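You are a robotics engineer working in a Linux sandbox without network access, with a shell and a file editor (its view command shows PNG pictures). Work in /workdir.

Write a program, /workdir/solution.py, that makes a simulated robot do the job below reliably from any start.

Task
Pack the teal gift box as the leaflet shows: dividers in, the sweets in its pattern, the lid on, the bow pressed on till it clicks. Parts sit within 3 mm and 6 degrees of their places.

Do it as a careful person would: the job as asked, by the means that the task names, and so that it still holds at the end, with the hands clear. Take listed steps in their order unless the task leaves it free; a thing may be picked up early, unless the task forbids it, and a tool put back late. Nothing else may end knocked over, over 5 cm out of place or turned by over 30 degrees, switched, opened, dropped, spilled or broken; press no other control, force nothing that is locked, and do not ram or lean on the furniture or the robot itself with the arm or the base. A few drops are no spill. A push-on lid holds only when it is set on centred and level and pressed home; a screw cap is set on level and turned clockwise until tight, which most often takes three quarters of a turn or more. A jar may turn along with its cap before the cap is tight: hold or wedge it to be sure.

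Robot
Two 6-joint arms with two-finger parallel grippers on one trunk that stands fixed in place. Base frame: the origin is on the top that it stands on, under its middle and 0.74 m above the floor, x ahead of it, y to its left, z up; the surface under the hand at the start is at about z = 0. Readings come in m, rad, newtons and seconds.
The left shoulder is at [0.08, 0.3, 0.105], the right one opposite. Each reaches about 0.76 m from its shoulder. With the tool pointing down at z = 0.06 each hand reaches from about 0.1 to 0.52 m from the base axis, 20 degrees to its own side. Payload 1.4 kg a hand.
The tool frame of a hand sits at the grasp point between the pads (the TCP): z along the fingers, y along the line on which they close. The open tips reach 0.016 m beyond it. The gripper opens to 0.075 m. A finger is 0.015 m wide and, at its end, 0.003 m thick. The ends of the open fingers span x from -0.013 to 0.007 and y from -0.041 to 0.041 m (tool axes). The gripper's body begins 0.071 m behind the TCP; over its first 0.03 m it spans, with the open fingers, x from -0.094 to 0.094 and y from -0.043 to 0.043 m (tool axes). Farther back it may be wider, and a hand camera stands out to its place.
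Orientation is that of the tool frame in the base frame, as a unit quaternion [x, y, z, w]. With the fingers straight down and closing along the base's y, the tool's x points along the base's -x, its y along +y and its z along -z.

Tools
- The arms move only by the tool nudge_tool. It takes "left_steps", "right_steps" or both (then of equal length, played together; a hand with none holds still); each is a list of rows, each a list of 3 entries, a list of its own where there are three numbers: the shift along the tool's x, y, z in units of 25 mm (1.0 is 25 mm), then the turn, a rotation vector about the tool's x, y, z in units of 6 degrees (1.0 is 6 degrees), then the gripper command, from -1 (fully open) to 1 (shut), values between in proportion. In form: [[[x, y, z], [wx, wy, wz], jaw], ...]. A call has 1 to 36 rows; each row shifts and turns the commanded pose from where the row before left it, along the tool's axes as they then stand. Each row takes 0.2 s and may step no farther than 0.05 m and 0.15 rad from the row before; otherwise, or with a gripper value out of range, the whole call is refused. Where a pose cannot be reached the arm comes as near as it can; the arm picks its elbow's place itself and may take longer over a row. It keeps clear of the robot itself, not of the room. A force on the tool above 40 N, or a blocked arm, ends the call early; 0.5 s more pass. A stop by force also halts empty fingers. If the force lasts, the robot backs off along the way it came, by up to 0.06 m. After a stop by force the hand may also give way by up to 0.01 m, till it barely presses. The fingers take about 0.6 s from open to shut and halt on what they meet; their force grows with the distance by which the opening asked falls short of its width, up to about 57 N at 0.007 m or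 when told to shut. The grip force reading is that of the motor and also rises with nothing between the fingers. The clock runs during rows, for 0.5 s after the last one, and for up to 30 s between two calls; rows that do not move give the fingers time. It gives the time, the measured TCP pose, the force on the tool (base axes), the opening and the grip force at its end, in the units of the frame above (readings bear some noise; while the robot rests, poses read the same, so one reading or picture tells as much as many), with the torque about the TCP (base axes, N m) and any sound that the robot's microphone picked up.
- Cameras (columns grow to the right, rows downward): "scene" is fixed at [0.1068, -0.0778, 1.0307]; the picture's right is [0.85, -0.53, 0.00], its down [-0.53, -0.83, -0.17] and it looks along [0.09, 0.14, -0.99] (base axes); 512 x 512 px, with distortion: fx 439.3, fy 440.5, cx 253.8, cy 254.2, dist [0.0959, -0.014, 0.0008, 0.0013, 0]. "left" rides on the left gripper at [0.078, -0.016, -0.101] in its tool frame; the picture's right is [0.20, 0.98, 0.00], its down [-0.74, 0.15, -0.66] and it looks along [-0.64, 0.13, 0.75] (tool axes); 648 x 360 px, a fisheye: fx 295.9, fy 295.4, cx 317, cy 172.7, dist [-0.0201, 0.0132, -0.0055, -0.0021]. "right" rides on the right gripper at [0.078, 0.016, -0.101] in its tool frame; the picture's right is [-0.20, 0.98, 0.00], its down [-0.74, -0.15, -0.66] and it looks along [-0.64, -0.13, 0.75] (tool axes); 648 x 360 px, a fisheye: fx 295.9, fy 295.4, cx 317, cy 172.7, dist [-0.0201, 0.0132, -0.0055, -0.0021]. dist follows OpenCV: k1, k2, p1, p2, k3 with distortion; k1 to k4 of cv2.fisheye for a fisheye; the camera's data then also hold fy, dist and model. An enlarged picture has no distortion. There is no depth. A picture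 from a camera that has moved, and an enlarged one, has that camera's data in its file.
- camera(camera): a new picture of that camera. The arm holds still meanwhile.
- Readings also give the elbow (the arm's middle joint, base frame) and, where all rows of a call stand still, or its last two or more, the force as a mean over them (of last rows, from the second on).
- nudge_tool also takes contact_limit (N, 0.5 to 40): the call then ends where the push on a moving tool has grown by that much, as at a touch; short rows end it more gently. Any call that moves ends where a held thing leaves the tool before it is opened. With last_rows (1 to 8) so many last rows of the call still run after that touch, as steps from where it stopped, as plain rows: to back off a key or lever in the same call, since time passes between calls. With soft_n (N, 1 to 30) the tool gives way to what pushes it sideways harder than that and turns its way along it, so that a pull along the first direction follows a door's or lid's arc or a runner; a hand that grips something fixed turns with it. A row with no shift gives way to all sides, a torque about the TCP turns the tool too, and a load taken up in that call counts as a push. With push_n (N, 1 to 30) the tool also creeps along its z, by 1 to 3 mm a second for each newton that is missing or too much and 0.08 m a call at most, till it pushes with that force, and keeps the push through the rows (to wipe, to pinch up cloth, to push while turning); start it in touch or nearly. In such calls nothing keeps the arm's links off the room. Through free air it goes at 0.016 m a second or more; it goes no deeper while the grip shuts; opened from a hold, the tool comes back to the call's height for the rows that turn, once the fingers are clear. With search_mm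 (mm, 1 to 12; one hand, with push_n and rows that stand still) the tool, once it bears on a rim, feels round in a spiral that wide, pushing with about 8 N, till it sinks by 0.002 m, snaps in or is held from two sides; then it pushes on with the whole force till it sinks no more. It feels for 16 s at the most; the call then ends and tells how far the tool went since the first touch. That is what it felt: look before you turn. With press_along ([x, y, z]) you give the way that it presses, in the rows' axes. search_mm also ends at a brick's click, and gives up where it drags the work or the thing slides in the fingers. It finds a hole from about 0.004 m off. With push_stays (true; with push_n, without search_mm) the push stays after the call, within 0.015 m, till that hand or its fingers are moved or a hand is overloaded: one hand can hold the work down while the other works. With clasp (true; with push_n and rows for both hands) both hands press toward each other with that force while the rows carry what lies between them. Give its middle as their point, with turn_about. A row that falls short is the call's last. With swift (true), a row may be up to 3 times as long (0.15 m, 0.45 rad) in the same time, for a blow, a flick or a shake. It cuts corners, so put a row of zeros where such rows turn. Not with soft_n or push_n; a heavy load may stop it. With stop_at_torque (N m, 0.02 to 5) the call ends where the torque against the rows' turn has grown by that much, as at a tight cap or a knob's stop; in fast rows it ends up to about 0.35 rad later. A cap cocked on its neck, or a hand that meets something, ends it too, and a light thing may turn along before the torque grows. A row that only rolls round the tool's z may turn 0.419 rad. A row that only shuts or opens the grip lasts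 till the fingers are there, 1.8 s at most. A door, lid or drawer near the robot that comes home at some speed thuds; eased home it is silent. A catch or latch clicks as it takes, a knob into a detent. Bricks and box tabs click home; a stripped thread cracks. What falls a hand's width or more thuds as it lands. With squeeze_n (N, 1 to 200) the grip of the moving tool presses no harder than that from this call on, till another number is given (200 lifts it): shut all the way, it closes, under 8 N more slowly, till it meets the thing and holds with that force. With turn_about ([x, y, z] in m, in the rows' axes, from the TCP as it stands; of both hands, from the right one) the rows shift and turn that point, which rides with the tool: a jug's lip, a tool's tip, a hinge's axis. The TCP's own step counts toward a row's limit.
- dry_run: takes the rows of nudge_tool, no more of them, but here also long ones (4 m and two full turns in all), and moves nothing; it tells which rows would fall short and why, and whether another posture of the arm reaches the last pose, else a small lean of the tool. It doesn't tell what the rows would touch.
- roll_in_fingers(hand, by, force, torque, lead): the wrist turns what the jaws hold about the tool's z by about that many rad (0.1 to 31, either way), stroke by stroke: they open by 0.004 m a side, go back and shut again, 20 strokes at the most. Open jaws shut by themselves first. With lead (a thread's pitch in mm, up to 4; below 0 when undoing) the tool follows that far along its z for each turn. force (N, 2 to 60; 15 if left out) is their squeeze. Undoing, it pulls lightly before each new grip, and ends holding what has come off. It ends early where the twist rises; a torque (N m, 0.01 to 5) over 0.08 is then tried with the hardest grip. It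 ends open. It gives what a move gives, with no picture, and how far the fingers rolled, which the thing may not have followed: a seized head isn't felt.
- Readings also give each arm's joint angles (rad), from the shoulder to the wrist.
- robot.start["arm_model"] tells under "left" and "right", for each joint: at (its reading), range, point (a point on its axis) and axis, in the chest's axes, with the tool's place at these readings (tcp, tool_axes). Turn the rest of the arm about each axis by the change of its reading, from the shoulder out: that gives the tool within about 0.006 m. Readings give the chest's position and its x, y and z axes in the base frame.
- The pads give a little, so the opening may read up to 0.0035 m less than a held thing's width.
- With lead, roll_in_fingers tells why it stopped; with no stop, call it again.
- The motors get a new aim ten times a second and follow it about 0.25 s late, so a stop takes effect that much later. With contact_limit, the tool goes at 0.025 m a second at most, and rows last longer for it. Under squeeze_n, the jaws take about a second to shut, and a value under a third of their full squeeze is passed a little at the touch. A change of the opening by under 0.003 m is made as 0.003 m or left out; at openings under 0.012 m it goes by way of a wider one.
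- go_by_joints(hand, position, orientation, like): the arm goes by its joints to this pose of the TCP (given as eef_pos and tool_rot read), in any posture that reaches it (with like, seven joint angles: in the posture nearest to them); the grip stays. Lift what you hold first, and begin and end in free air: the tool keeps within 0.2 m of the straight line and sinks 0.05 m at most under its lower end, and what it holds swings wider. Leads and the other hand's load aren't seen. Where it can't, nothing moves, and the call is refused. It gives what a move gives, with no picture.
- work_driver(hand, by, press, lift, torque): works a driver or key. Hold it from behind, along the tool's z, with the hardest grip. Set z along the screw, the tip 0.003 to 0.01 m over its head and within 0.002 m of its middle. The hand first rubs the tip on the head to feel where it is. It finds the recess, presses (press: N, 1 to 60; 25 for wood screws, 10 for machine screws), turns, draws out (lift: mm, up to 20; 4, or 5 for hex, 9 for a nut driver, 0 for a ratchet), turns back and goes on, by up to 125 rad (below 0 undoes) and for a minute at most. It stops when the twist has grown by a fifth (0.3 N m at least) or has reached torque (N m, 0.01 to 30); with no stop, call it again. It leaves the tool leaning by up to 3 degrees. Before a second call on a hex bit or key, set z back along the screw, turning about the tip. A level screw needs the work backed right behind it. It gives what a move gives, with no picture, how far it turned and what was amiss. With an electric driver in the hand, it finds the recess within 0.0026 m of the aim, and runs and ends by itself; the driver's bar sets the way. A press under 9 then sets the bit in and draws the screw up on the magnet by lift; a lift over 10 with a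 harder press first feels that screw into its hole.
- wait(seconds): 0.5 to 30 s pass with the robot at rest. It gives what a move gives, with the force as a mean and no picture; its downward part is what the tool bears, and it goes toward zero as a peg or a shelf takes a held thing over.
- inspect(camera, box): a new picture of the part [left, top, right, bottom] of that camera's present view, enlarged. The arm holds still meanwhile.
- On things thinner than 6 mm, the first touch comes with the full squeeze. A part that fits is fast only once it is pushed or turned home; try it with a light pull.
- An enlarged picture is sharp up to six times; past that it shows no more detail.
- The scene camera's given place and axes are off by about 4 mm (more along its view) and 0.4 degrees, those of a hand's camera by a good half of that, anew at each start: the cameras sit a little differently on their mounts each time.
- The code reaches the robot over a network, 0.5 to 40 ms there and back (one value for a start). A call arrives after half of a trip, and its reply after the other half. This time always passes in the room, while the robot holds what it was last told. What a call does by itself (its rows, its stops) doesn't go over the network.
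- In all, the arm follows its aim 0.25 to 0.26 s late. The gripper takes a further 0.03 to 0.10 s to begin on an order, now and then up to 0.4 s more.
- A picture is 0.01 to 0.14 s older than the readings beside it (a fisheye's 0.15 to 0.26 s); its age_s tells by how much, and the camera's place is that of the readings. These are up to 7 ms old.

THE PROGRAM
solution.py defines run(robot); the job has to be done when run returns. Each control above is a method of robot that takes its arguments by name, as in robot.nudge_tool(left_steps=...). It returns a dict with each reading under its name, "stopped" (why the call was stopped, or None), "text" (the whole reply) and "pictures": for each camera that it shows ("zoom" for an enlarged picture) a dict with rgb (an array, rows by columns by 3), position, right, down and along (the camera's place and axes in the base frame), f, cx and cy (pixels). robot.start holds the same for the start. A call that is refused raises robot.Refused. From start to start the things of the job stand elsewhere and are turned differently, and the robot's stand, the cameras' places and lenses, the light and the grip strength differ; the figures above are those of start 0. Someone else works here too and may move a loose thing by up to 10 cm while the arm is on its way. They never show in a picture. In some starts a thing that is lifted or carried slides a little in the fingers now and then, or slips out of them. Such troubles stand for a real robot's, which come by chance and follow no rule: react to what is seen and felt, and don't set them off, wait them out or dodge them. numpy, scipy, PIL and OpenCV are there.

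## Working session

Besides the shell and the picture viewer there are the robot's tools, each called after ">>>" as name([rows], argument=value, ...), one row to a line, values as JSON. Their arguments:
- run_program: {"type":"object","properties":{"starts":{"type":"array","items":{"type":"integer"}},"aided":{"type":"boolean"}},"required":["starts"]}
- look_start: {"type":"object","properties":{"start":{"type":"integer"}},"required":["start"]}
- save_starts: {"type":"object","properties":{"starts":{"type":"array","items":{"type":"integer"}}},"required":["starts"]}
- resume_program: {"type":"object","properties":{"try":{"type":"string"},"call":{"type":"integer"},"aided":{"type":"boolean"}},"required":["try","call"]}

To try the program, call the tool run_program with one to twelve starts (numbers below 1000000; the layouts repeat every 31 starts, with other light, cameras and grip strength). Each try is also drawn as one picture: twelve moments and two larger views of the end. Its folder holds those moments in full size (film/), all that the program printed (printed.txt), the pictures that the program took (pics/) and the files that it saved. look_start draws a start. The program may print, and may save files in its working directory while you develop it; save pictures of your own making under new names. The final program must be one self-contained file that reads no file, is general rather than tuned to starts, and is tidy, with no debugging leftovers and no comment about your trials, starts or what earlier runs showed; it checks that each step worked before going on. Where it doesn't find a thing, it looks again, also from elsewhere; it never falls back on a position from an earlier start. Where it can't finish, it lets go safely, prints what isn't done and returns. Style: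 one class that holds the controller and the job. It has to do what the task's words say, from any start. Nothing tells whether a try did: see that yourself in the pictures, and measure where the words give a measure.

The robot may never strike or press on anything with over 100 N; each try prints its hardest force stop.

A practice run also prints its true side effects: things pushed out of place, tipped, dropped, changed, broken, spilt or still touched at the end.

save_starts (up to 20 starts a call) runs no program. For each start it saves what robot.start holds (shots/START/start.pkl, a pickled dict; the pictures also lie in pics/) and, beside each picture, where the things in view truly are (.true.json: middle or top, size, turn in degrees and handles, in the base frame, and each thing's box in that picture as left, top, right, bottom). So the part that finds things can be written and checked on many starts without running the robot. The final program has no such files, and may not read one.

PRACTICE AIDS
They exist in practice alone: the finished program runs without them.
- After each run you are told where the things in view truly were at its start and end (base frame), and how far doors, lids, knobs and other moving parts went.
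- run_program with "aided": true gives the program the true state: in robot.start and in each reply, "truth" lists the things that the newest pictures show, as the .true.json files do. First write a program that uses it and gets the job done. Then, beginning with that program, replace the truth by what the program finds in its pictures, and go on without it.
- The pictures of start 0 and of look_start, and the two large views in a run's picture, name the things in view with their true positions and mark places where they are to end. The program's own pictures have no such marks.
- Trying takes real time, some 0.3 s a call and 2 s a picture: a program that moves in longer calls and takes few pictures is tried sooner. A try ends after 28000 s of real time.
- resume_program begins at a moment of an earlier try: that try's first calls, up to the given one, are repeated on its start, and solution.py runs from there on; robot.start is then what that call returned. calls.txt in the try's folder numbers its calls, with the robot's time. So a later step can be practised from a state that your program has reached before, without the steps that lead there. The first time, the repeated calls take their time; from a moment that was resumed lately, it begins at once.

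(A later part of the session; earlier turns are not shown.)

```bash
cd /workdir && cat src/a_geom.py src/b_fit.py src/c_kin.py
```

```text
"""Packs the gift box: dividers, sweets, lid and bow, guided by the hand cameras."""
import itertools
from types import SimpleNamespace

import cv2
import numpy as np
from scipy import ndimage, optimize
from scipy.spatial import ConvexHull
from scipy.spatial.transform import Rotation

MM = 0.001
DEG = np.pi / 180
UP = np.array([0.0, 0.0, 1.0])


# ---------------------------------------------------------------- poses

def pose(position=(0, 0, 0), turn=(0, 0, 0)):
    """A 4x4 pose from a position and a rotation vector or matrix."""
    T = np.eye(4)
    turn = np.array(turn, float)
    T[:3, :3] = turn if turn.ndim == 2 else cv2.Rodrigues(turn)[0]
    T[:3, 3] = position
    return T


def inv(T):
    return pose(-T[:3, :3].T @ T[:3, 3], T[:3, :3].T)


def apply(T, points):
    return np.asarray(points) @ T[:3, :3].T + T[:3, 3]


def rotvec(R):
    return Rotation.from_matrix(R[:3, :3]).as_rotvec()


def gap(A, B):
    """Shift and turn that lead from pose B to pose A, in their common frame."""
    return np.r_[A[:3, 3] - B[:3, 3], rotvec(A[:3, :3] @ B[:3, :3].T)]


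def moved(T, step):
    """The pose T shifted and turned about its own origin, along the outer frame's axes."""
    step = np.r_[step, np.zeros(6 - len(step))]
    return pose(T[:3, 3] + step[:3], pose(turn=step[3:])[:3, :3] @ T[:3, :3])


def raised(T, height):
    return moved(T, UP * height)


def flat(x, y, yaw=0.0, z=0.0):
    return pose((x, y, z), UP * yaw)


def yaw_of(T):
    return np.arctan2(T[1, 0], T[0, 0])


def wrap(angle, period=2 * np.pi):
    return (angle + period / 2) % period - period / 2


def norm(v):
    return np.linalg.norm(v, axis=-1)


def unit(v):
    return v / np.maximum(norm(v), 1e-12)[..., None]


# ---------------------------------------------------------------- cameras

def given_pose(picture):
    axes = np.column_stack([picture["right"], picture["down"], picture["along"]])
    return pose(picture["position"], Rotation.from_matrix(axes).as_matrix())


def lens_radius(picture, angle):
    """Distance from the picture's centre, in focal lengths, of a ray at this angle to the axis."""
    if picture.get("model") == "fisheye":
        k, a = picture["dist"], angle ** 2
        return angle * (1 + a * (k[0] + a * (k[1] + a * (k[2] + a * k[3]))))
    return np.tan(angle)


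def radial_warp(picture, xy):
    if picture.get("model") != "radial":
        return xy
    k1, k2, p1, p2, k3 = picture["dist"]
    x, y = xy[..., 0], xy[..., 1]
    r = np.minimum(x * x + y * y, 1.5)
    gain = 1 + r * (k1 + r * (k2 + r * k3))
    return np.stack([x * gain + 2 * p1 * x * y + p2 * (r + 2 * x * x),
                     y * gain + 2 * p2 * x * y + p1 * (r + 2 * y * y)], -1)


def project(picture, points):
    """Pixels of points given in the camera's frame."""
    points = np.asarray(points, float)
    angle = np.minimum(np.arctan2(norm(points[..., :2]), points[..., 2]), 1.4)
    xy = radial_warp(picture, unit(points[..., :2]) * lens_radius(picture, angle)[..., None])
    return xy * (picture["f"], picture.get("fy", picture["f"])) + (picture["cx"], picture["cy"])


def rays(picture, pixels):
    """Unit rays, in the camera's frame, through these pixels."""
    seen = np.asarray(pixels, float) - (picture["cx"], picture["cy"])
    seen = xy = seen / (picture["f"], picture.get("fy", picture["f"]))
    for _ in range(6 if picture.get("model") == "radial" else 0):
        xy = xy + seen - radial_warp(picture, xy)
    radius = norm(xy)
    angle = np.arctan(radius)
    for _ in range(5 if picture.get("model") == "fisheye" else 0):
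        angle = np.minimum(angle + radius - lens_radius(picture, angle), 1.4)
    return np.concatenate([unit(xy) * np.sin(angle)[..., None], np.cos(angle)[..., None]], -1)


def in_view(picture, pixels, margin=0):
    height, width = picture["rgb"].shape[:2]
    u, v = pixels[..., 0], pixels[..., 1]
    inside = (u >= margin) & (v >= margin) & (u <= width - 1 - margin) & (v <= height - 1 - margin)
    if picture.get("model") == "fisheye":
        inside &= np.hypot(u - picture["cx"], v - picture["cy"]) < 0.48 * width - margin
    return inside


def on_plane(picture, camera, pixels, height):
    """Where the rays through these pixels meet a level plane."""
    way = rays(picture, pixels) @ camera[:3, :3].T
    return camera[:3, 3] + way * ((height - camera[2, 3]) / np.minimum(way[..., 2], -1e-3))[..., None]


def sample(image, pixels):
    flat_pixels = np.asarray(pixels, np.float32).reshape(-1, 2)
    count = len(flat_pixels)
    grid = np.zeros((count // 1000 + 1, 1000, 2), np.float32)
    grid.reshape(-1, 2)[:count] = flat_pixels
    values = cv2.remap(image, grid, None, cv2.INTER_LINEAR, borderMode=cv2.BORDER_REPLICATE)
    return values.reshape((-1,) + image.shape[2:])[:count].reshape(pixels.shape[:-1] + image.shape[2:])


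# ---------------------------------------------------------------- solids

def solid(corners):
    """The convex hull of these corners: its planes, its edges and the two planes at each edge."""
    corners = np.array(corners, float)
    hull = ConvexHull(corners)
    edges, sides = [], []
    for face, neighbours in enumerate(hull.neighbors):
        for k, other in enumerate(neighbours):
            if other > face and hull.equations[face, :3] @ hull.equations[other, :3] < 0.99999:
                edges.append(corners[np.delete(hull.simplices[face], k)])
                sides.append(hull.equations[[face, other]])
    planes = hull.equations[np.unique(hull.equations.round(6), axis=0, return_index=True)[1]]
    return {"corners": corners[hull.vertices], "planes": planes,
            "edges": np.array(edges), "sides": np.array(sides)}


def placed(T, solids):
    back = inv(T)
    return [{"corners": apply(T, s["corners"]), "planes": s["planes"] @ back,
             "edges": apply(T, s["edges"]), "sides": s["sides"] @ back} for s in solids]


def first_hit(solids, origin, ways):
    """How far each ray goes till it meets one of the solids (infinite where it meets none)."""
    best = np.full(len(ways), np.inf)
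    for s in solids:
        slope = ways @ s["planes"][:, :3].T
        reach = -(s["planes"] @ np.r_[origin, 1]) / np.where(np.abs(slope) < 1e-12, 1e-12, slope)
        enter = np.where(slope < 0, reach, -np.inf).max(1)
        leave = np.where(slope < 0, np.inf, reach).min(1)
        best = np.where((enter < leave) & (enter > 0), np.minimum(best, enter), best)
    return best


def shadow(picture, blockers):
    """A mask of the pixels that these solids, given in the camera's frame, hide or come close to."""
    height, width = picture["rgb"].shape[:2]
    pixels = np.stack(np.meshgrid(np.arange(2, width, 4), np.arange(2, height, 4)), -1)
    hidden = np.isfinite(first_hit(blockers, np.zeros(3), rays(picture, pixels).reshape(-1, 3)))
    hidden = ndimage.binary_dilation(hidden.reshape(pixels.shape[:2]))
    return cv2.resize(hidden.astype(np.uint8), (width, height), interpolation=cv2.INTER_NEAREST)


def outline(picture, T, solids, blockers=(), spacing=4.0, clear=3.0):
    """Visible outline of solids at pose T in the camera's frame; blockers are in that frame too.

    Returns points in the solids' frame and the outward normals in the picture.
    """
    eye = inv(T)[:3, 3]
    edges = []
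    for s in solids:
        facing = s["sides"] @ np.r_[eye, 1] > 0
        edges.append(s["edges"][facing[:, 0] != facing[:, 1]])
    edges = np.concatenate(edges)
    length = norm(np.diff(project(picture, apply(T, edges)), axis=1)[:, 0])
    counts = np.clip(np.round(length / spacing), 1, 400).astype(int)
    index = np.repeat(np.arange(len(edges)), counts)
    share = (np.arange(len(index)) - np.repeat(np.cumsum(counts) - counts, counts) + 0.5) / counts[index]
    way = edges[index, 1] - edges[index, 0]
    points = edges[index, 0] + way * share[:, None]
    pixels = project(picture, apply(T, points))
    keep = in_view(picture, pixels, 4)
    points, pixels, way = points[keep], pixels[keep], way[keep]
    normals = unit(project(picture, apply(T, points + 1e-4 * unit(way))) - pixels)[:, ::-1] * (1, -1)

    def covered(offset):
        return np.isfinite(first_hit(solids, eye, rays(picture, pixels + offset * normals) @ T[:3, :3]))

    ahead, behind = covered(0.15), covered(-0.15)
    normals[ahead] *= -1
    keep = (ahead != behind) & ~covered(clear)
    depth = norm(points - eye)
    for offset in (-clear, 0, clear):
        keep &= first_hit(blockers, np.zeros(3), rays(picture, pixels + offset * normals)) > depth
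    return points[keep], normals[keep]


# ---------------------------------------------------------------- fitting outlines

def tint(picture, name):
    """A map that is above zero where the picture has this colour."""
    maps = picture.setdefault("maps", {})
    if name not in maps:
        rgb = picture["rgb"].astype(np.float32)
        red, green, blue = np.moveaxis(cv2.GaussianBlur(rgb, (0, 0), 0.7), 2, 0)
        if name == "rgb":
            maps[name] = rgb
        elif name == "teal":
            maps[name] = (0.6 * green + 0.4 * blue - red) / (green + red + 12) - 0.13
        elif name == "veiled teal":
            teal = tint(picture, "teal")
            maps[name] = 2 * (teal - np.median(teal[(teal < -0.05) & (green >= np.median(green))]) - 0.06)
        elif name == "gold":
            maps[name] = np.minimum((green - blue) / (green + blue + 20) - 0.27,
                                    (green - 0.62 * red) / (red + 12))
        elif name == "red":
            maps[name] = (red - np.maximum(green, blue)) / (red + green + 12) - 0.36
        elif name == "trim":
            maps[name] = 0.5 * np.log((red + 10) * (green + 10) / (blue + 10) ** 2)
        elif name == "dark":
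            maps[name] = -np.log(red + green + 10)
        elif name == "rough":
            shade = np.log(red + green + blue + 60)
            grain = np.abs(shade - cv2.GaussianBlur(shade, (0, 0), 1.5))
            maps[name] = 0.25 * np.log(cv2.GaussianBlur(grain, (0, 0), 1.5) + 0.006)
    return maps[name]


def find_edges(picture, colour, pixels, normals, reach):
    """Per point, the offset along its normal at which the colour ends (nan where it does not)."""
    if colour in ("rough", "trim"):
        return (find_borders if colour == "rough" else find_lines)(picture, pixels, normals, reach)
    steps = np.arange(-reach - 2, reach + 2.1, 0.5)
    spots = pixels[:, None] + normals[:, None] * steps[:, None]
    along = normals[:, ::-1] * (1, -1)
    profile = sample(tint(picture, colour), spots)
    drop = profile[:, :-7] - profile[:, 7:]
    middle = steps[3:-4] + 0.25
    if colour == "dark":
        ends = (drop > 0.2) & (drop >= 0.6 * drop.max(1, keepdims=True))
    else:
        ends = (drop > 0.08) & (profile[:, :-7] > -0.07) & (profile[:, 7:] < -0.04)
    ends &= drop >= ndimage.maximum_filter1d(np.where(ends, drop, 0), 5, axis=1)
    offset = middle[np.where(ends, np.abs(middle), 1e6).argmin(1)]
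    window = np.arange(-2.5, 2.6, 0.5)
    for _ in range(2):
        spots = pixels[:, None] + normals[:, None] * (offset[:, None] + window)[..., None]
        rgb = sum(sample(tint(picture, "rgb"), spots + k * along[:, None]) for k in (-1, 0, 1))
        inside, outside = rgb[:, :2].mean(1), rgb[:, -2:].mean(1)
        contrast = inside - outside
        if colour != "dark":
            grey = unit(outside + 1)
            contrast = contrast - 0.8 * grey * (contrast * grey).sum(1, keepdims=True)
        share = ((rgb - outside[:, None]) * contrast[:, None]).sum(2)
        share /= np.maximum(((inside - outside) * contrast).sum(1), 1)[:, None]
        offset = offset + np.clip(0.5 * np.clip(share, -0.1, 1.1).sum(1) - 2.75, -1.5, 1.5)
    good = ends.any(1) & in_view(picture, pixels + normals * offset[:, None], 3)
    return np.where(good, offset, np.nan)


def find_borders(picture, pixels, normals, reach):
    """Like find_edges for a thing of any colour: the nearest sharp step with a smooth outside."""
    steps = np.arange(-reach - 1.5, reach + 8.1, 0.5)
    spots = pixels[:, None] + normals[:, None] * steps[:, None]
    along = normals[:, None, ::-1] * (1, -1)
    shade = np.log(sum(sample(tint(picture, "rgb"), spots + k * along) for k in (-1, 0, 1)) + 60)
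    slope = norm(shade[:, 4:] - shade[:, :-4])
    peak = slope[:, 1:-13]
    outside = np.max([slope[:, 7 + k:slope.shape[1] - 7 + k] for k in range(8)], axis=0)
    ends = (peak > 0.07) & (peak >= slope[:, :-14]) & (peak > slope[:, 2:-12]) & (outside < 0.4 * peak)
    bend = np.minimum(slope[:, :-14] - 2 * peak + slope[:, 2:-12], -1e-6)
    middle = steps[3:-15] + np.where(ends, 0.25 * (slope[:, :-14] - slope[:, 2:-12]) / bend, 0)
    best = np.where(ends, np.abs(middle), 1e6).argmin(1)
    return np.where(ends.any(1), middle[np.arange(len(best)), best], np.nan)


def find_lines(picture, pixels, normals, reach):
    """Like find_edges for the middle of the nearest thin line that is yellower than both its sides."""
    steps = np.arange(-reach - 4.5, reach + 4.6, 0.5)
    spots = pixels[:, None] + normals[:, None] * steps[:, None]
    along = normals[:, None, ::-1] * (1, -1)
    profile = np.mean([sample(tint(picture, "trim"), spots + k * along) for k in range(-4, 5, 2)], axis=0)
    profile = ndimage.gaussian_filter1d(profile, 1.2, axis=1)
    peak, before, after = profile[:, 9:-9], profile[:, 8:-10], profile[:, 10:-8]
    sides = np.maximum(*(np.minimum(profile[:, k:k - 18], profile[:, k + 2:k - 16]) for k in (1, 15)))
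    lines = (peak - sides > 0.012) & (peak >= before) & (peak > after)
    middle = steps[9:-9] + np.where(lines, 0.25 * (before - after) / np.minimum(before - 2 * peak + after, -1e-9), 0)
    best = np.where(lines, np.abs(middle), 1e6).argmin(1)
    return np.where(lines.any(1), middle[np.arange(len(best)), best], np.nan)


def spread(shift, turn):
    """Covariance of a pose from its deviations in mm and degrees (one or three of each)."""
    return np.diag(np.r_[np.ones(3) * shift * MM, np.ones(3) * turn * DEG] ** 2)


def step_of(T):
    return np.r_[T[:3, 3], rotvec(T)]


def stepped(T, step):
    return T @ pose(step[:3], step[3:])


def pixel_slopes(picture, T, points, normals):
    """How far each point moves along its normal for each small step of the pose T."""
    base = project(picture, apply(T, points))
    moves = [project(picture, apply(stepped(T, 1e-5 * e), points)) - base for e in np.eye(6)]
    return np.stack([(m * normals).sum(1) for m in moves], 1) / 1e-5


def fit_outline(pictures, solids, colour, guess, covariance, blockers=(), reaches=(8, 5, 3, 2)):
    """Pose of solids in the frame of a camera, from the edges of their colour in its pictures.

    The reaches are in pixels of the first picture, which is the widest.
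    """
    T = search_outline(pictures[0], solids, colour, guess, covariance, blockers)[1]
    prior = np.linalg.inv(covariance)
    information, share, count = np.zeros((6, 6)), 0.0, 0
    for reach in reaches:
        found, expected = [], 0
        for picture in pictures:
            zoom = picture["f"] / pictures[0]["f"]
            points, normals = outline(picture, T, solids, blockers, 4.0 * zoom ** 0.5)
            if len(points) < 3:
                continue
            pixels = project(picture, apply(T, points))
            offset = find_edges(picture, colour, pixels, normals, reach * zoom)
            good = np.isfinite(offset)
            expected += len(points)
            aims = pixels[good] + normals[good] * offset[good, None]
            found.append((picture, points[good], normals[good], aims, zoom ** 0.5))
        if sum(len(f[1]) for f in found) < 6:
            return {"pose": guess, "share": 0.0, "count": 0, "information": np.zeros((6, 6))}
        for scale in np.array([0.6, 0.4, 0.25, 0.2]) * reach:
            slopes = np.concatenate([pixel_slopes(p, T, x, n) / z for p, x, n, _, z in found])
            miss = np.concatenate([((a - project(p, apply(T, x))) * n).sum(1) / z for p, x, n, a, z in found])
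            weight = 1 / (1 + (miss / scale) ** 2) ** 2 / (0.6 + 0.5 * scale) ** 2
            information = slopes.T @ (slopes * weight[:, None])
            pull = slopes.T @ (weight * miss) - prior @ step_of(inv(guess) @ T)
            T = stepped(T, np.linalg.solve(information + prior, pull))
        count = int((np.abs(miss) < 1.0).sum())
        share = count / expected
    return {"pose": T, "share": share, "count": count, "information": information, "miss": miss}


def search_outline(picture, solids, colour, guess, covariance, blockers=(), tries=3000):
    """The score and pose, among those that the covariance allows, whose outline suits the picture best."""
    random = np.random.default_rng(1)
    shade, inward = tint(picture, colour), 1.5
    if colour == "trim":
        shade, inward = 4 * shade, 0
    elif colour not in ("dark", "rough"):
        shade = np.clip(shade, -0.1, 0.1) * 2
    root, centre, T, score = np.linalg.cholesky(covariance), np.zeros(6), guess, np.zeros(1)
    for width, blur in ((1.0, 2.0), (0.5, 1.5), (0.25, 1.0), (0.1, 0.7)):
        points, normals = outline(picture, T, solids, blockers, 6.0)
        if len(points) < 6:
            break
        keep = random.permutation(len(points))[:120]
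        points, normals = points[keep], normals[keep]
        base = project(picture, apply(T, points))
        slopes = np.stack([project(picture, apply(stepped(T, 1e-5 * e), points)) - base for e in np.eye(6)])
        draws = random.normal(size=(tries, 6)) * width * random.uniform(0.3, 1.3, (tries, 1))
        draws[0] = 0
        pixels = base + np.tensordot(draws @ root.T, slopes / 1e-5, 1)
        soft = cv2.GaussianBlur(shade, (0, 0), blur)
        drop = sample(soft, pixels - inward * blur * normals) - sample(soft, pixels + (1.5 if inward else 4) * blur * normals)
        score = (np.clip(drop, -0.1, 0.3) * in_view(picture, pixels)).mean(1)
        score -= 0.001 * ((draws + centre) ** 2).sum(1)
        centre = centre + draws[np.argmax(score)]
        T = stepped(guess, root @ centre)
    return score.max(), T


# ---------------------------------------------------------------- arm kinematics

JOINTS = [0, 1, 3, 4, 5, 6]


def make_chain(model, chest):
    """The six moving joints of an arm in the base frame."""
    axes = Rotation.from_matrix(np.array(model["tool_axes"]).T).as_matrix()
    return {"at": np.array(model["at"])[JOINTS], "range": np.array(model["range"])[JOINTS],
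            "points": apply(chest, np.array(model["point"])[JOINTS]),
            "axes": unit(np.array(model["axis"])[JOINTS]) @ chest[:3, :3].T,
            "tool": chest @ pose(model["tcp"], axes)}


def forward(chain, angles):
    """The tool's pose, and each joint's point and axis, at these joint angles."""
    R, shift = np.eye(3), np.zeros(3)
    points, axes = np.empty((6, 3)), np.empty((6, 3))
    for k, turn in enumerate(chain["axes"] * (angles - chain["at"])[:, None]):
        points[k], axes[k] = R @ chain["points"][k] + shift, R @ chain["axes"][k]
        R = R @ cv2.Rodrigues(turn)[0]
        shift = points[k] - R @ chain["points"][k]
    return pose(shift, R) @ chain["tool"], points, axes


def jacobian(T, points, axes):
    return np.vstack([np.cross(axes, T[:3, 3] - points).T, axes.T])


def solve_angles(chain, goal, angles=None):
    """Joint angles that put the tool at the goal, or None where it is too far off."""
    if angles is None:
        way, known = goal[:2, 3] - chain["points"][0, :2], chain["tool"][:2, 3] - chain["points"][0, :2]
        swing = wrap(np.arctan2(way[1], way[0]) - np.arctan2(known[1], known[0]))
        angles = np.array([chain["at"][0] + swing * chain["axes"][0, 2], 0.2, 1.7, 1.1, np.pi / 2, 0.0])
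        angles[5] = gap(goal, forward(chain, angles)[0])[3:] @ forward(chain, angles)[2][5]
    for _ in range(25):
        T, points, axes = forward(chain, angles)
        error = gap(goal, T)
        if norm(error) < 2e-5:
            return np.r_[angles[:5], wrap(angles[5])]
        J = jacobian(T, points, axes)
        step = np.linalg.solve(J.T @ J + 1e-6 * np.eye(6), J.T @ error)
        angles = angles + step * min(1.0, 0.6 / np.abs(step).max())
    return None


def joint_room(chain, angles):
    """How far the joint nearest to a limit is from it; a nearly straight elbow counts as one."""
    if angles is None:
        return -1.0
    room = np.minimum(angles - chain["range"][:, 0], chain["range"][:, 1] - angles)
    return min(room.min(), 0.5 * (angles[2] - 0.45))


def pointing_down(position, yaw, lean=0.0):
    """A tool that points down with its camera looking toward yaw, leant so the tips point that way."""
    return pose(position, UP * yaw) @ pose(turn=(0, np.pi - lean, 0))
```

```bash
cd /workdir && cat src/d_parts.py src/e_find.py
```

```text
# ---------------------------------------------------------------- the parts and the hand

def slab(*levels):
    """A solid through level rectangles, each given as half length, half width and height in mm."""
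    return solid([(i * a * MM, j * b * MM, z * MM) for a, b, z in levels for i in (-1, 1) for j in (-1, 1)])


def lathe(levels, sides=20):
    """A round solid through level circles, each given as radius and height in mm."""
    turns = np.arange(sides) * 2 * np.pi / sides
    return solid([(r * MM * np.cos(a), r * MM * np.sin(a), z * MM) for r, z in levels for a in turns])


def upright(profile, thickness):
    """A plate that stands on the x axis, from the corners (x, z) of its face in mm."""
    return solid([(x * MM, side * thickness / 2 * MM, z * MM) for x, z in profile for side in (-1, 1)])


def divider_shape(half, notches, notched_up):
    """A divider, with its origin in the middle of its lower edge."""
    cuts = [-half] + [x + side * 1.9 for x in notches for side in (-1, 1)] + [half]
    pieces = [[(-half + 1.2, 0), (half - 1.2, 0), (half, 1.2), (half, 9), (-half, 9), (-half, 1.2)]]
    for a, b in zip(cuts[::2], cuts[1::2]):
        bevels = [(1.2, 16.8) if abs(x) == half else (1.7, 15.0) for x in (a, b)]
        pieces.append([(a, 8), (b, 8), (b, bevels[1][1]), (b - bevels[1][0], 18),
                       (a + bevels[0][0], 18), (a, bevels[0][1])])
    return [upright([(x, z if notched_up else 18 - z) for x, z in piece], 3.0) for piece in pieces]


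def loop_ring(count, width, profile):
    """Ribbon loops in a ring, from the corners (radius, height) of a loop's side view in mm."""
    return [placed(flat(0, 0, 2 * np.pi * k / count), [upright(profile, width)])[0] for k in range(count)]


def wire_frame(half_length, half_width, height):
    """The four thin lines of a level rectangle, given in mm."""
    return [placed(flat(x * MM, y * MM), [slab((a, b, height - 0.15), (a, b, height + 0.15))])[0] for side in (-1, 1)
            for x, y, a, b in ((side * half_length, 0, 0.15, half_width), (0, side * half_width, half_length, 0.15))]


def finger_shapes(opening, margin=0.0):
    """Both fingers in the tool frame, grown by a margin in mm."""
    levels = [(15.8 + margin, -5.5, 0.0, 2.85), (-12, -25, 0.25, 7.55), (-38, -47, 2.3, 18.4)]
    if margin:
        levels.append((-50, -57, 3.2, 23.0))
    return [solid([(x * MM, side * (opening / 2 + y * MM), z * MM) for z, back, inner, outer in pair
                   for x in (6.3 + margin, back - margin) for y in (inner - margin, outer + margin)])
            for pair in zip(levels, levels[1:]) for side in (-1, 1)]


PALM = placed(pose((-0.023, 0, 0)), [slab((37, 90, -42), (37, 90, -70)), slab((37, 50, -70), (37, 50, -200))])
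BOX = [slab((101, 77.5, 0), (101.5, 78, 0.5), (101.5, 78, 4), (101, 77.5, 4.5)),
       slab((96.5, 73.1, 1), (96.5, 73.1, 23.6), (95, 71.55, 26))]
DIVIDERS = {"long": divider_shape(92.0, (-47, 0, 47), True), "short": divider_shape(68.5, (-23.5, 23.5), False)}
SWEET = [lathe([(14.7 * np.cos(a), 14.2 + 14.9 * np.sin(a)) for a in np.radians([-20, 0, 18, 36, 54, 70, 85])]),
         lathe([(13.0, 0.0), (16.8, 10.3)])]
STUD = [lathe([(9, 38.1), (9, 52), (7.55, 54.2)], 12)]
LID_LINES = wire_frame(100.2, 76.85, 37.3) + wire_frame(100.15, 76.65, 2.0)
BOW = (loop_ring(8, 10.0, [(4, 3.7), (19.1, 7), (20.2, 7.2), (21.4, 8.2), (22.2, 9.8), (22.5, 11.5), (22.1, 13),
                           (21.3, 13.8), (20.1, 13.7)])
       + loop_ring(6, 8.5, [(3, 13.4), (16.3, 22.7), (16.9, 23.6), (16.8, 25.2), (16.2, 27.2), (15.1, 29),
                            (13.9, 30.2), (12.9, 30.3), (12.3, 29.4)])
       + [lathe([(12.2, 0), (14.5, 1.7), (9, 13)])])
CAMERA_HOUSING = placed(pose((0.07, 0, 0)), [slab((25, 35, -87), (25, 35, -130))])
HAND_RIM = np.concatenate([np.linspace(*edge, 7) for s in PALM + CAMERA_HOUSING for edge in s["edges"]])
BOX_WALLS = [placed(flat(x * MM, y * MM), [slab((a, b, 0), (a, b, 26))])[0]
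             for x, y, a, b in ((94.5, 0, 2, 73), (-94.5, 0, 2, 73), (0, 71, 96.5, 2), (0, -71, 96.5, 2))]
POLE = [slab((50, 50, 0), (50, 50, 90))]
FINGER_TIP = 0.0158
FLOOR = 0.005
FLANGE = 0.0045
LID_TOP = 0.038
PITCH = 0.047
PATTERN = ["CKPC", "KPPK", "CPKC"]
FLAVOURS = {"C": "chocolate", "K": "coconut", "P": "pink"}


# ---------------------------------------------------------------- finding things anywhere on the table

TABLE = (np.array([0.0, -0.62]), np.array([0.60, 0.68]))


def top_view(pictures, height, cell, bounds=TABLE):
    """Pictures laid flat on a level plane, the sharpest on top: rows run along y, columns along x."""
    xs, ys = (np.arange(low, high, cell) for low, high in zip(*bounds))
    points = np.stack(np.broadcast_arrays(xs[None], ys[:, None], height), -1)
    rgb, sharpness = np.zeros(points.shape, np.uint8), np.zeros(points.shape[:2])
    for picture in pictures:
        local = apply(inv(picture["camera"]), points[::4, ::4])
        pixels, depth = (cv2.resize(a, None, fx=4, fy=4)[2:len(ys) + 2, 2:len(xs) + 2]
                         for a in (np.pad(b, ((0, 1), (0, 1), (0, 0)), "edge").astype(np.float32)
                                   for b in (project(picture, local), local)))
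        sharp = picture["f"] / norm(depth) ** 2 * in_view(picture, pixels, 2) * (depth[..., 2] > 0.3 * norm(depth))
        if "hidden" in picture:
            sharp *= cv2.remap(picture["hidden"], pixels, None, cv2.INTER_NEAREST) == 0
        better = sharp > sharpness
        rgb[better] = cv2.remap(picture["rgb"], pixels, None, cv2.INTER_LINEAR)[better]
        sharpness[better] = sharp[better]
    seen = sharpness > 0
    rgb[~seen] = np.median(rgb[seen], axis=0) if seen.any() else 0
    return {"rgb": rgb, "seen": seen, "points": points + np.r_[cell / 2, cell / 2, 0], "cell": cell}


def stencil(view, yaw, half_length, half_width, size):
    """A square mask that shows a rectangle of this size in mm, turned by yaw."""
    steps = np.arange(-size, size + 1) * view["cell"] / MM
    x, y = np.meshgrid(steps, steps)
    along, across = x * np.cos(yaw) + y * np.sin(yaw), y * np.cos(yaw) - x * np.sin(yaw)
    inside = np.minimum(half_length - np.abs(along), half_width - np.abs(across))
    return np.clip(inside * MM / view["cell"] + 0.5, 0, 1).astype(np.float32)


def patches(view, mask, close, trim, least):
    """The patches of a mask that lie wholly in view, each with its middle, size in mm and yaw.

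    Gaps up to twice close are filled first, and then strands up to twice trim are dropped.
    """
    mask = mask.astype(np.uint8)
    for operation, radius in ((cv2.MORPH_CLOSE, close), (cv2.MORPH_OPEN, trim)):
        disc = cv2.getStructuringElement(cv2.MORPH_ELLIPSE, (2 * radius + 1,) * 2)
        mask = cv2.morphologyEx(mask, operation, disc)
    labels, _ = ndimage.label(mask)
    fringe = ndimage.binary_dilation(~view["seen"], iterations=3, border_value=1)
    found = []
    for label, window in enumerate(ndimage.find_objects(labels), 1):
        inside = labels[window] == label
        if inside.sum() >= least and not fringe[window][inside].any():
            points = view["points"][window][inside][:, :2]
            middle, sizes, angle = cv2.minAreaRect((points / MM).astype(np.float32))
            found.append(SimpleNamespace(
                middle=np.array(middle) * MM, length=max(sizes), width=min(sizes), area=inside.sum(),
                yaw=(angle + 90 * (sizes[1] > sizes[0])) * DEG))
    return found


def round_patches(view, mask, close, trim, low, high):
    """Middles of the patches that a round thing makes, also seen at a slant; the roundest first."""
    found = [p for p in patches(view, mask, close, trim, 0.5 * low ** 2)
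             if low < p.width < high and p.length < 2.6 * p.width and p.area > 0.65 * p.length * p.width]
    return [p.middle for p in sorted(found, key=lambda p: p.length / p.width)]


def find_box(pictures):
    """The pose at which the box's rim best suits the teal in the pictures."""
    view = top_view(pictures, 0.015, 3 * MM)
    teal = (tint(view, "veiled teal") > 0).astype(np.float32)
    best = (0.25, [])
    for yaw in np.arange(0, np.pi, 3 * DEG):
        inner, outer, around = (stencil(view, yaw, 99 + k, 75.5 + k, 50) for k in (-10, 0, 12))
        rim, ring = outer - inner, around - outer
        score = cv2.filter2D(teal, -1, rim / rim.sum() - ring / ring.sum(), borderType=cv2.BORDER_CONSTANT)
        spot = np.unravel_index(score.argmax(), score.shape)
        if score[spot] > best[0]:
            best = (score[spot], [flat(*view["points"][spot][:2], yaw)])
    return {"box": best[1]}


def find_dividers(pictures):
    view = top_view(pictures, 0.019, MM)
    streaks = patches(view, tint(view, "gold") > 0, 3, 0, 300)
    return {kind: [flat(*p.middle, p.yaw, 0.008) for p in streaks
                   if -10 < p.length - length < 28 and p.width < 34 and p.area > 2.4 * p.length]
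            for kind, length in (("long", 184), ("short", 137))}


def find_lid(pictures):
    """The lid is clear, so it is found by its gold stud."""
    view = top_view(pictures, 0.041, MM)
    return {"lid": [flat(*xy) for xy in round_patches(view, tint(view, "gold") > 0, 3, 1, 10, 25)]}


def find_bow(pictures):
    view = top_view(pictures, 0.012, MM)
    return {"bow": [flat(*xy) for xy in round_patches(view, tint(view, "red") > 0, 4, 5, 38, 60)]}


def find_sweets(pictures, bounds=TABLE):
    """Sweets are round patches that are dark brown, pink or speckled."""
    view = top_view(pictures, 0.018, MM, bounds)
    red, green, blue = np.moveaxis(cv2.GaussianBlur(view["rgb"].astype(np.float32), (0, 0), 1.5), 2, 0)
    other = (tint(view, "teal") > 0) | (tint(view, "gold") > 0)
    pink = ((red - green) / (red + green + 12) > 0.17) & (blue > np.maximum(0.92 * green, 0.36 * red))
    pink &= red > 0.7 * np.median(red)
    dark = (green < 0.42 * np.median(green)) & (red > green) & (red < 2.2 * green) & ~pink
    shade = np.log(view["rgb"].sum(2, dtype=np.float32) + 30)
    grain = cv2.medianBlur(np.abs(shade - cv2.medianBlur(shade, 5)), 5)
    speckled = (grain > max(0.012, 2.5 * np.median(grain[view["seen"]]))) & ~dark & ~pink & ~other
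    speckled &= green > 0.6 * np.median(green)
    find_sweets.view = dict(view, masks=[dark, speckled, pink])  #dev
    return {kind: [flat(*xy, 0, 0.004) for xy in round_patches(view, mask, 2, 7, 21, 40)]
            for kind, mask in (("chocolate", dark), ("coconut", speckled), ("pink", pink))}


# ---------------------------------------------------------------- the leaflet's steps

def part_kind(name, finder, places, **traits):
    """How a kind of part is found, seen, held and set down. Lengths among the traits are in mm.

    marks: solids that a hand's camera fits, with their colour and whether they need a close-up;
    turns: how many turned poses are alike where it is taken and where it is put; spins: the yaws at
    which the fingers may take it; grasp: x and z of the fingertips; opening, parting: of the fingers
    before and after; entry: the straight way down to its place; radius: what a turn's error acts on.
    """
    usual = {"spins": (0,), "squeeze": 200, "radius": 0, "press": 0, "travel": 95, "yaw_step": None,
             "found_within": spread((5, 5, 0.5), 0.1), "slides_within": spread((1.5, 0.3, 1.5), 1)}
    return SimpleNamespace(name=name, finder=finder, places=places, shape=traits["marks"][0][0], **{**usual, **traits})


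def divider_kind(name, half, offset, places):
    return part_kind(name, find_dividers, places, marks=[(DIVIDERS[name], "gold", False)], turns=(2, 2),
                     grasp=(-offset, 7), width=3, opening=24, parting=16, top=18, entry=27, radius=half,
                     found_within=spread((6, 5, 0.4), (0.3, 0.3, 2)),
                     slides_within=spread((2, 0.3, 2), (0.7, 2, 0.5)))


def sweet_kind(flavour):
    cells = [flat((column - 1.5) * PITCH, (1 - row) * PITCH, 0, FLOOR) for row, letters in enumerate(PATTERN)
             for column, letter in enumerate(letters) if FLAVOURS[letter] == flavour]
    return part_kind(flavour, find_sweets, cells, marks=[(SWEET, "rough", True)], turns=(12, 4),
                     grasp=(0, 11), width=28, opening=48, parting=36, squeeze=3, top=29.5, entry=26)


STEPS = [
    divider_kind("long", 92, 35, [flat(0, side * PITCH / 2, 0, FLOOR) for side in (-1, 1)]),
    divider_kind("short", 68, 9, [flat(k * PITCH, 0, np.pi / 2, FLOOR) for k in (0, -1, 1)]),
    sweet_kind("chocolate"), sweet_kind("coconut"), sweet_kind("pink"),
    part_kind("lid", find_lid, [flat(0, 0, 0, FLANGE)], marks=[(STUD, "gold", True), (LID_LINES, "trim", False)],
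              turns=(2, 2), spins=range(15, 180, 30), yaw_step=5, grasp=(0, 41), width=17.4, opening=40, parting=34,
              top=54, entry=33, radius=100, press=10, travel=115, slides_within=spread((1.5, 1.5, 1.5), 1.5)),
    part_kind("bow", find_bow, [flat(0, 0, 0, FLANGE + LID_TOP)], marks=[(BOW, "red", True)],
              turns=(2, 12), spins=range(0, 180, 45), yaw_step=15, grasp=(0, 4), width=45, opening=64, parting=60,
              top=30, entry=34, press=30, travel=105, slides_within=spread((1.5, 1, 1.5), 2))]
```

```bash
cd /workdir && cat src/f_robot.py
```

```text
# ---------------------------------------------------------------- the controller and the job

HANDS = ("left", "right")
FULL_OPENING = 0.075
DEAD_BAND = np.array([6.5, 10.3, 7.5, 7.5, 6.3, 6.3]) * 1e-3
DITHER = np.array([9, 12, -11, 7.5, 5, 9]) * 1e-3
ASIDE = {"left": [(95, 0.13), (135, 0.26), (95, 0.13)], "right": [(95, 0.12), (105, 0.125), (60, 0.13)]}
SLOTS = {"left": slice(0, 30), "right": slice(30, 60), "scene": slice(60, 66),
         "box": slice(66, 72), "part": slice(72, 78)}
ARM_ERRORS = np.array([[0.03, 0.02, 0.02, 0.03, 0.03, 0.035],
                       [0.0, 0.03, 0.03, 0.15, 0.15, 0.15],
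                       [0.001, 0.001, 0.0015, 0.006, 0.006, 0.0],
                       [0.0012, 0.0012, 0.0012, 0.007, 0.007, 0.005],
                       [0.002, 0.002, 0.002, 0.005, 0.005, 0.005]])
OFFSET, SAG, BASE, LOCAL, MOUNT = range(5)


class Unfinished(Exception):
    """The job cannot be finished."""


class GiftBoxPacker:
    """Moves the arms, keeps track of where things truly are, and packs the box.

    The arms are not where they read. One Kalman filter therefore estimates each arm's errors
    (joint offsets, sag, its base, a rest that holds near the last look only, its camera's mount)
    together with the scene camera, the box and the part that is being worked on.
    """

    def __init__(self, robot):
        self.robot, self.reading = robot, robot.start
        chest = pose(self.reading["chest position"], np.array(self.reading["chest axes"]).T)
        self.arms = {}
        for hand in HANDS:
            self.arms[hand] = arm = SimpleNamespace(
                chain=make_chain(self.reading["arm_model"][hand], chest), jaw=-1.0, aside=False,
                mount=inv(self.read_pose(hand)) @ given_pose(self.reading["pictures"][hand]))
            self.rebase(hand)
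            arm.looked_from = arm.aim
        self.state = np.zeros(78)
        self.covariance = np.diag(np.r_[np.tile(ARM_ERRORS.ravel(), 2), np.zeros(18)] ** 2)
        self.anchors = {}
        self.assume("scene", given_pose(self.reading["pictures"]["scene"]), spread((4, 4, 8), 0.4))
        self.assume("box", np.eye(4), spread(1, 1))
        self.assume("part", np.eye(4), spread(1, 1))
        self.kind, self.holder, self.origin, self.clicked = STEPS[0], None, None, False
        self.views, self.looks, self.packed, self.failures, self.vacated = [], 0, [], [], []

    # ------------------------------------------------------------ where things are

    def read_pose(self, hand):
        turn = Rotation.from_quat(self.reading[hand + "_tool_rot"]).as_matrix()
        return pose(self.reading[hand + "_eef_pos"], turn)

    def read_angles(self, hand):
        coarse = np.array(self.reading[hand + "_joint angles"])[JOINTS]
        fine = solve_angles(self.arms[hand].chain, self.read_pose(hand), coarse)
        return coarse if fine is None else fine

    def opening(self, hand):
        return self.reading[hand + "_opening"]

    def kinship(self, hand, angles):
        """How much of the error that the last look found still holds at these joint angles."""
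        return np.exp(-(norm(angles - self.arms[hand].looked_from) / 0.9) ** 2)

    def tool(self, hand, angles=None, state=None):
        """The true pose of the tool at these joint readings (the present ones if left out)."""
        chain = self.arms[hand].chain
        angles = self.read_angles(hand) if angles is None else angles
        errors = (self.state if state is None else state)[SLOTS[hand]].reshape(5, 6)
        T, points, axes = forward(chain, angles)
        lever = -np.cross(axes, apply(T, (-0.03, 0, -0.08)) - points)[:, 2]
        T = forward(chain, angles + errors[OFFSET] + errors[SAG] * lever)[0]
        foot = pose(chain["points"][0])
        return moved(stepped(foot, errors[BASE]) @ inv(foot) @ T, errors[LOCAL] * self.kinship(hand, angles))

    def mount(self, hand, state=None):
        return stepped(self.arms[hand].mount, (self.state if state is None else state)[SLOTS[hand]][24:])

    def estimate(self, slot, state=None):
        """The pose of the scene camera, the box or the part; a held part's is in its tool's frame."""
        return stepped(self.anchors[slot], (self.state if state is None else state)[SLOTS[slot]])

    def camera(self, name, angles=None, state=None):
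        if name == "scene":
            return self.estimate("scene", state)
        return self.tool(name, angles, state) @ self.mount(name, state)

    def assume(self, slot, T, covariance):
        """Starts the estimate of a pose anew."""
        index = SLOTS[slot]
        self.anchors[slot], self.state[index] = T, 0
        self.covariance[index], self.covariance[:, index] = 0, 0
        self.covariance[index, index] = covariance

    def doubt(self, slot, covariance):
        self.covariance[SLOTS[slot], SLOTS[slot]] += covariance

    def angles_for(self, hand, goal):
        """Joint readings at which the tool is truly at the goal, or None if that is out of reach."""
        chain = self.arms[hand].chain
        angles = solve_angles(chain, goal)
        for _ in range(3):
            if joint_room(chain, angles) < -0.15:
                return None
            aim = forward(chain, angles)[0] @ inv(self.tool(hand, angles)) @ goal
            angles = solve_angles(chain, aim, angles)
        return angles if joint_room(chain, angles) > 0.025 else None

    # ------------------------------------------------------------ looking

    def picture(self, name, box=None):
        reply = self.robot.camera(camera=name) if box is None else self.robot.inspect(camera=name, box=box)
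        picture = dict(reply["pictures"][name if box is None else "zoom"])
        picture["cx"], picture["cy"] = picture["cx"] - 0.5, picture["cy"] - 0.5
        if name in HANDS:
            self.carry_errors_over(name)
        picture["camera"] = self.camera(name)
        return picture

    def enlarged(self, name, point, radius):
        """An enlarged picture of what lies within this radius of a point in the base frame."""
        lens = self.robot.start["pictures"][name]
        size = np.array(lens["rgb"].shape[1::-1])
        local = apply(inv(self.camera(name)), point)
        half = int(np.clip(lens["f"] * radius / norm(local), size[0] / 12, size[1] / 2))
        middle = np.clip(project(lens, local), half, size - half).astype(int)
        return self.picture(name, np.r_[middle - half, middle + half].tolist())

    def carry_errors_over(self, hand):
        """Lets the local part of an arm's error fade with the way gone since its last look."""
        angles = self.read_angles(hand)
        if np.array_equal(angles, self.arms[hand].looked_from):
            return
        kept = self.kinship(hand, angles)
        index = slice(SLOTS[hand].start + 18, SLOTS[hand].start + 24)
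        self.state[index] *= kept
        self.covariance[index] *= kept
        self.covariance[:, index] *= kept
        self.covariance[index, index] += (1 - kept ** 2) * np.diag(ARM_ERRORS[LOCAL] ** 2) + spread(0.6, 0.15)
        self.arms[hand].looked_from = angles

    def arm_shapes(self, hand):
        """Rough solids round an arm and its hand, in the base frame."""
        T, joints, _ = forward(self.arms[hand].chain, self.read_angles(hand))
        cube = np.array(list(itertools.product((-0.038, 0.038), repeat=3)))
        return ([solid(np.r_[a + cube, b + cube]) for a, b in zip(joints, joints[1:])]
                + placed(T, finger_shapes(self.opening(hand), 10) + PALM + CAMERA_HOUSING))

    def blockers(self, name):
        """What of the robot hides a camera's view, in that camera's frame."""
        if name == "scene":
            return placed(inv(self.camera(name)), POLE + self.arm_shapes("left") + self.arm_shapes("right"))
        return placed(inv(self.mount(name)), finger_shapes(self.opening(name), 1.5) + PALM)

    def measure(self, seen, pictures, solids, colour, blockers, least=0.55, floor=(0.15, 0.1)):
        """Fits solids whose pose in the camera is seen(state), and takes a good fit into the filter.

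        The floor is the part of the fit's error, in mm and degrees, that no count of edges removes.
        """
        guess = seen(self.state)
        slopes = np.column_stack([step_of(inv(guess) @ seen(self.state + 1e-5 * e))
                                  for e in np.eye(len(self.state))]) / 1e-5
        prior = slopes @ self.covariance @ slopes.T + spread(0.01, 0.005)
        fit = fit_outline(pictures, solids, colour, guess, 2 * prior, blockers)
        self.note("fit", fit=fit, guess=guess, prior=prior, colour=colour, pictures=pictures, solids=solids, blockers=blockers)  #dev
        if fit["share"] < least or fit["count"] < 15:
            return False
        noise = np.linalg.inv(fit["information"] + 1e-6 * np.linalg.inv(prior)) + spread(*floor)
        innovation = step_of(inv(guess) @ fit["pose"])
        innovation += np.linalg.inv(fit["information"] + 1e-6 * np.linalg.inv(prior)) @ np.linalg.solve(2 * prior, innovation)
        weights = np.linalg.inv(prior + noise)
        if innovation @ weights @ innovation > 60:
            self.note("surprise", value=innovation @ weights @ innovation)  #dev
            return False
        target = stepped(guess, prior @ weights @ innovation)
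        for _ in range(2):
            miss = step_of(inv(seen(self.state)) @ target)
            self.state += self.covariance @ slopes.T @ np.linalg.solve(prior, miss)
        self.covariance -= self.covariance @ slopes.T @ weights @ slopes @ self.covariance
        return True

    def in_camera(self, name, slot, angles=None, state=None):
        """The pose of the box or the part in a camera's frame."""
        if slot == "part" and self.holder == name:
            return inv(self.mount(name, state)) @ self.estimate(slot, state)
        return inv(self.camera(name, angles, state)) @ self.estimate(slot, state)

    def sight(self, name, pictures, slot, solids, colour, in_box=(), **options):
        """Measures the box or the part in pictures that this camera has just taken.

        Solids that stand in the box, given in its frame, are known to hide what is behind them.
        """
        angles = self.read_angles(name) if name in HANDS else None
        blockers = self.blockers(name) + placed(self.in_camera(name, "box"), in_box)
        if slot == "box" and self.holder == name:
            blockers += placed(self.in_camera(name, "part"), self.kind.shape)
        return self.measure(lambda state: self.in_camera(name, slot, angles, state),
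                            pictures, solids, colour, blockers, **options)

    def sight_fingers(self, hand, picture):
        """Finds how the camera sits on its hand from the outline of the fingers."""
        return self.measure(lambda state: inv(self.mount(hand, state)), [picture],
                            finger_shapes(self.opening(hand)), "dark",
                            placed(inv(self.mount(hand)), PALM), least=0.4)

    # ------------------------------------------------------------ moving

    def rebase(self, hand):
        """Takes the present reading for the commanded pose."""
        arm = self.arms[hand]
        arm.aim = self.read_angles(hand)
        arm.command = forward(arm.chain, arm.aim)[0]

    def play(self, paths, **options):
        """Plays joint paths, given by hand, as rows; tells whether they ran to their end."""
        rows = {hand: self.rows_for(hand, path) for hand, path in paths.items()}
        count = max(len(steps) for steps in rows.values())
        for hand, steps in rows.items():
            steps += [[[0, 0, 0], [0, 0, 0], self.arms[hand].jaw]] * (count - len(steps))
        for first in range(0, count, 36):
            self.reading = self.robot.nudge_tool(
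                **{hand + "_steps": steps[first:first + 36] for hand, steps in rows.items()}, **options)
            self.clicked |= "click" in self.reading["text"].lower()
            if self.reading["stopped"] or "out of reach" in self.reading["text"]:
                self.note("stopped", why=self.reading["stopped"], text=[l for l in self.reading["text"].split("\n") if ": [" not in l and len(l) > 30])  #dev
                for hand in paths:
                    self.rebase(hand)
                return False
        return True

    def rows_for(self, hand, path):
        arm, rows = self.arms[hand], []
        for angles in path:
            step = gap(forward(arm.chain, angles)[0], arm.command)
            parts = int(max(norm(step[:3]) / 0.04, norm(step[3:]) / 0.125, np.abs(angles - arm.aim).max() / 0.25)) + 1
            for between in np.linspace(arm.aim, angles, parts + 1)[1:]:
                T = forward(arm.chain, between)[0]
                step = step_of(inv(arm.command) @ T)
                rows.append([(step[:3] / 0.025).tolist(), (step[3:] / (6 * DEG)).tolist(), arm.jaw])
                arm.command = T
            arm.aim = angles
        return rows

    def sweep(self, hand, start, end, pace):
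        """A joint path that swings the tool about the arm's foot and keeps what it holds level."""
        chain = self.arms[hand].chain
        A, B = forward(chain, start)[0], forward(chain, end)[0]
        foot, swing = chain["points"][0], (end[0] - start[0]) * chain["axes"][0, 2]
        turn = swing + (end[5] - start[5]) * chain["axes"][5, 2]
        turn += wrap(yaw_of(B @ inv(A)) - turn)
        tip = rotvec(inv(A) @ pose(turn=-turn * UP) @ B)
        reach = apply(pose(turn=-swing * UP), B[:3, 3] - foot) + foot - A[:3, 3]
        length = norm(reach) + abs(swing) * norm(B[:2, 3] - foot[:2])
        count = int(max(length / pace, (abs(turn) + norm(tip)) / 0.09)) + 2
        path = [start]
        for share in 0.5 - 0.5 * np.cos(np.linspace(0, np.pi, count + 1)[1:]):
            position = apply(pose(foot, share * swing * UP), A[:3, 3] + share * reach - foot)
            goal = pose(position, (pose(turn=share * turn * UP) @ A @ pose(turn=share * tip))[:3, :3])
            angles = solve_angles(chain, goal, path[-1])
            path.append(angles if joint_room(chain, angles) > 0.02 else start + share * (end - start))
        return path[1:-1] + [end]

    def line(self, hand, start, end, pace):
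        """A straight path, commanded ahead by each joint's friction so that it stays straight."""
        chain = self.arms[hand].chain
        A, B = forward(chain, start)[0], forward(chain, end)[0]
        step = gap(B, A)
        path, last = [], start
        for share in np.linspace(0, 1, int(norm(step[:3]) / pace) + 2)[1:]:
            angles = solve_angles(chain, moved(A, share * step), last)
            last = start + share * (end - start) if angles is None else angles
            lead = DEAD_BAND * np.clip(2 * (last - start) / DEAD_BAND, -1, 1)
            path.append(np.clip(last + lead, chain["range"][:, 0] + 0.01, chain["range"][:, 1] - 0.01))
        return path + [path[-1], end]

    def overhead(self, hand, T, height):
        """Joint angles for this pose lifted to a height, drawn toward the arm's foot if need be."""
        inward = unit(np.r_[self.arms[hand].chain["points"][0, :2] - T[:2, 3], 0])
        for pull in np.arange(0, 0.2, 0.01):
            angles = self.angles_for(hand, moved(T, UP * max(0, height - T[2, 3]) + pull * inward))
            if angles is not None:
                return angles
        return self.arms[hand].aim

    def folded(self, hand, swing, radius):
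        """The pose of a tool at this radius from its arm's foot, swung outward by so many degrees."""
        foot = self.arms[hand].chain["points"][0]
        yaw = np.sign(foot[1]) * swing * DEG
        return pointing_down((foot[0] + radius * np.cos(yaw), foot[1] + radius * np.sin(yaw), 0.11), yaw)

    def route(self, hand, goal, aside=False):
        """The joint path to a goal, by way of a clear height unless it is close by.

        An arm swings aside and back folded in, which keeps it within the table's bounds.
        """
        arm, end = self.arms[hand], self.angles_for(hand, goal)
        if end is None:
            return None
        here = self.tool(hand, arm.aim)
        step = gap(goal, here)
        stops = [arm.aim, end]
        if norm(step[:2]) > 0.05 or norm(step[3:]) > 0.3:
            between = [here, self.folded(hand, 20, 0.13), goal] if aside != arm.aside else [here, goal]
            stops[1:1] = [self.overhead(hand, T, self.kind.travel * MM) for T in between]
        arm.aside = aside
        return [angles for a, b in zip(stops, stops[1:]) if np.abs(a - b).max() > 1e-3
                for angles in self.sweep(hand, a, b, 0.024)] + [end]

    def go(self, hand, goal):
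        """Moves to a goal and shakes the joints, ever less, so that they rest free of friction."""
        path = None if goal is None else self.route(hand, goal)
        if path is None:
            return False
        end = path.pop()
        shakes = [end + DITHER * size * (-1) ** k for k, size in enumerate(np.linspace(2.1, 0.7, 7))]
        done = self.play({hand: path + shakes + [end] * 3})
        self.rebase(hand)
        return done

    def glide(self, hand, goal, pace=0.006, **options):
        """Moves in a straight line, as into or out of a tight place."""
        end = self.angles_for(hand, goal)
        return end is not None and self.play({hand: self.line(hand, self.arms[hand].aim, end, pace)}, **options)

    def set_jaw(self, hand, opening):
        self.arms[hand].jaw = float(np.clip(1 - 2 * opening / FULL_OPENING, -1, 1))

    def grip(self, hand, opening, **options):
        self.set_jaw(hand, opening)
        self.play({hand: [self.arms[hand].aim] * 2}, **options)

    def facing(self, hand, point):
        """The yaw from the arm's foot toward a point."""
        way = point[:2] - self.arms[hand].chain["points"][0, :2]
        return np.arctan2(way[1], way[0])

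    def press(self, hand, force, **options):
        """Pushes straight down with this force."""
        down = self.read_pose(hand)[:3, :3].T @ -UP
        self.play({hand: [self.arms[hand].aim] * 14}, push_n=force, press_along=down.tolist(), **options)
        self.note("press", text=self.reading["text"][:1200].replace("\n"," | "))  #dev
        self.rebase(hand)

    def park(self, *hands, stance=0):
        """Takes these arms clear of the work: an empty one aside, a laden one back over its source."""
        paths = {}
        for hand in hands:
            laden = hand == self.holder
            goal = raised(self.tool(hand, self.origin), 0.05) if laden else self.folded(hand, *ASIDE[hand][stance])
            if norm(gap(goal, self.tool(hand))[:3]) > 0.025:
                paths[hand] = self.route(hand, goal, not laden) or [self.arms[hand].aim]
        if paths:
            self.play(paths)
```

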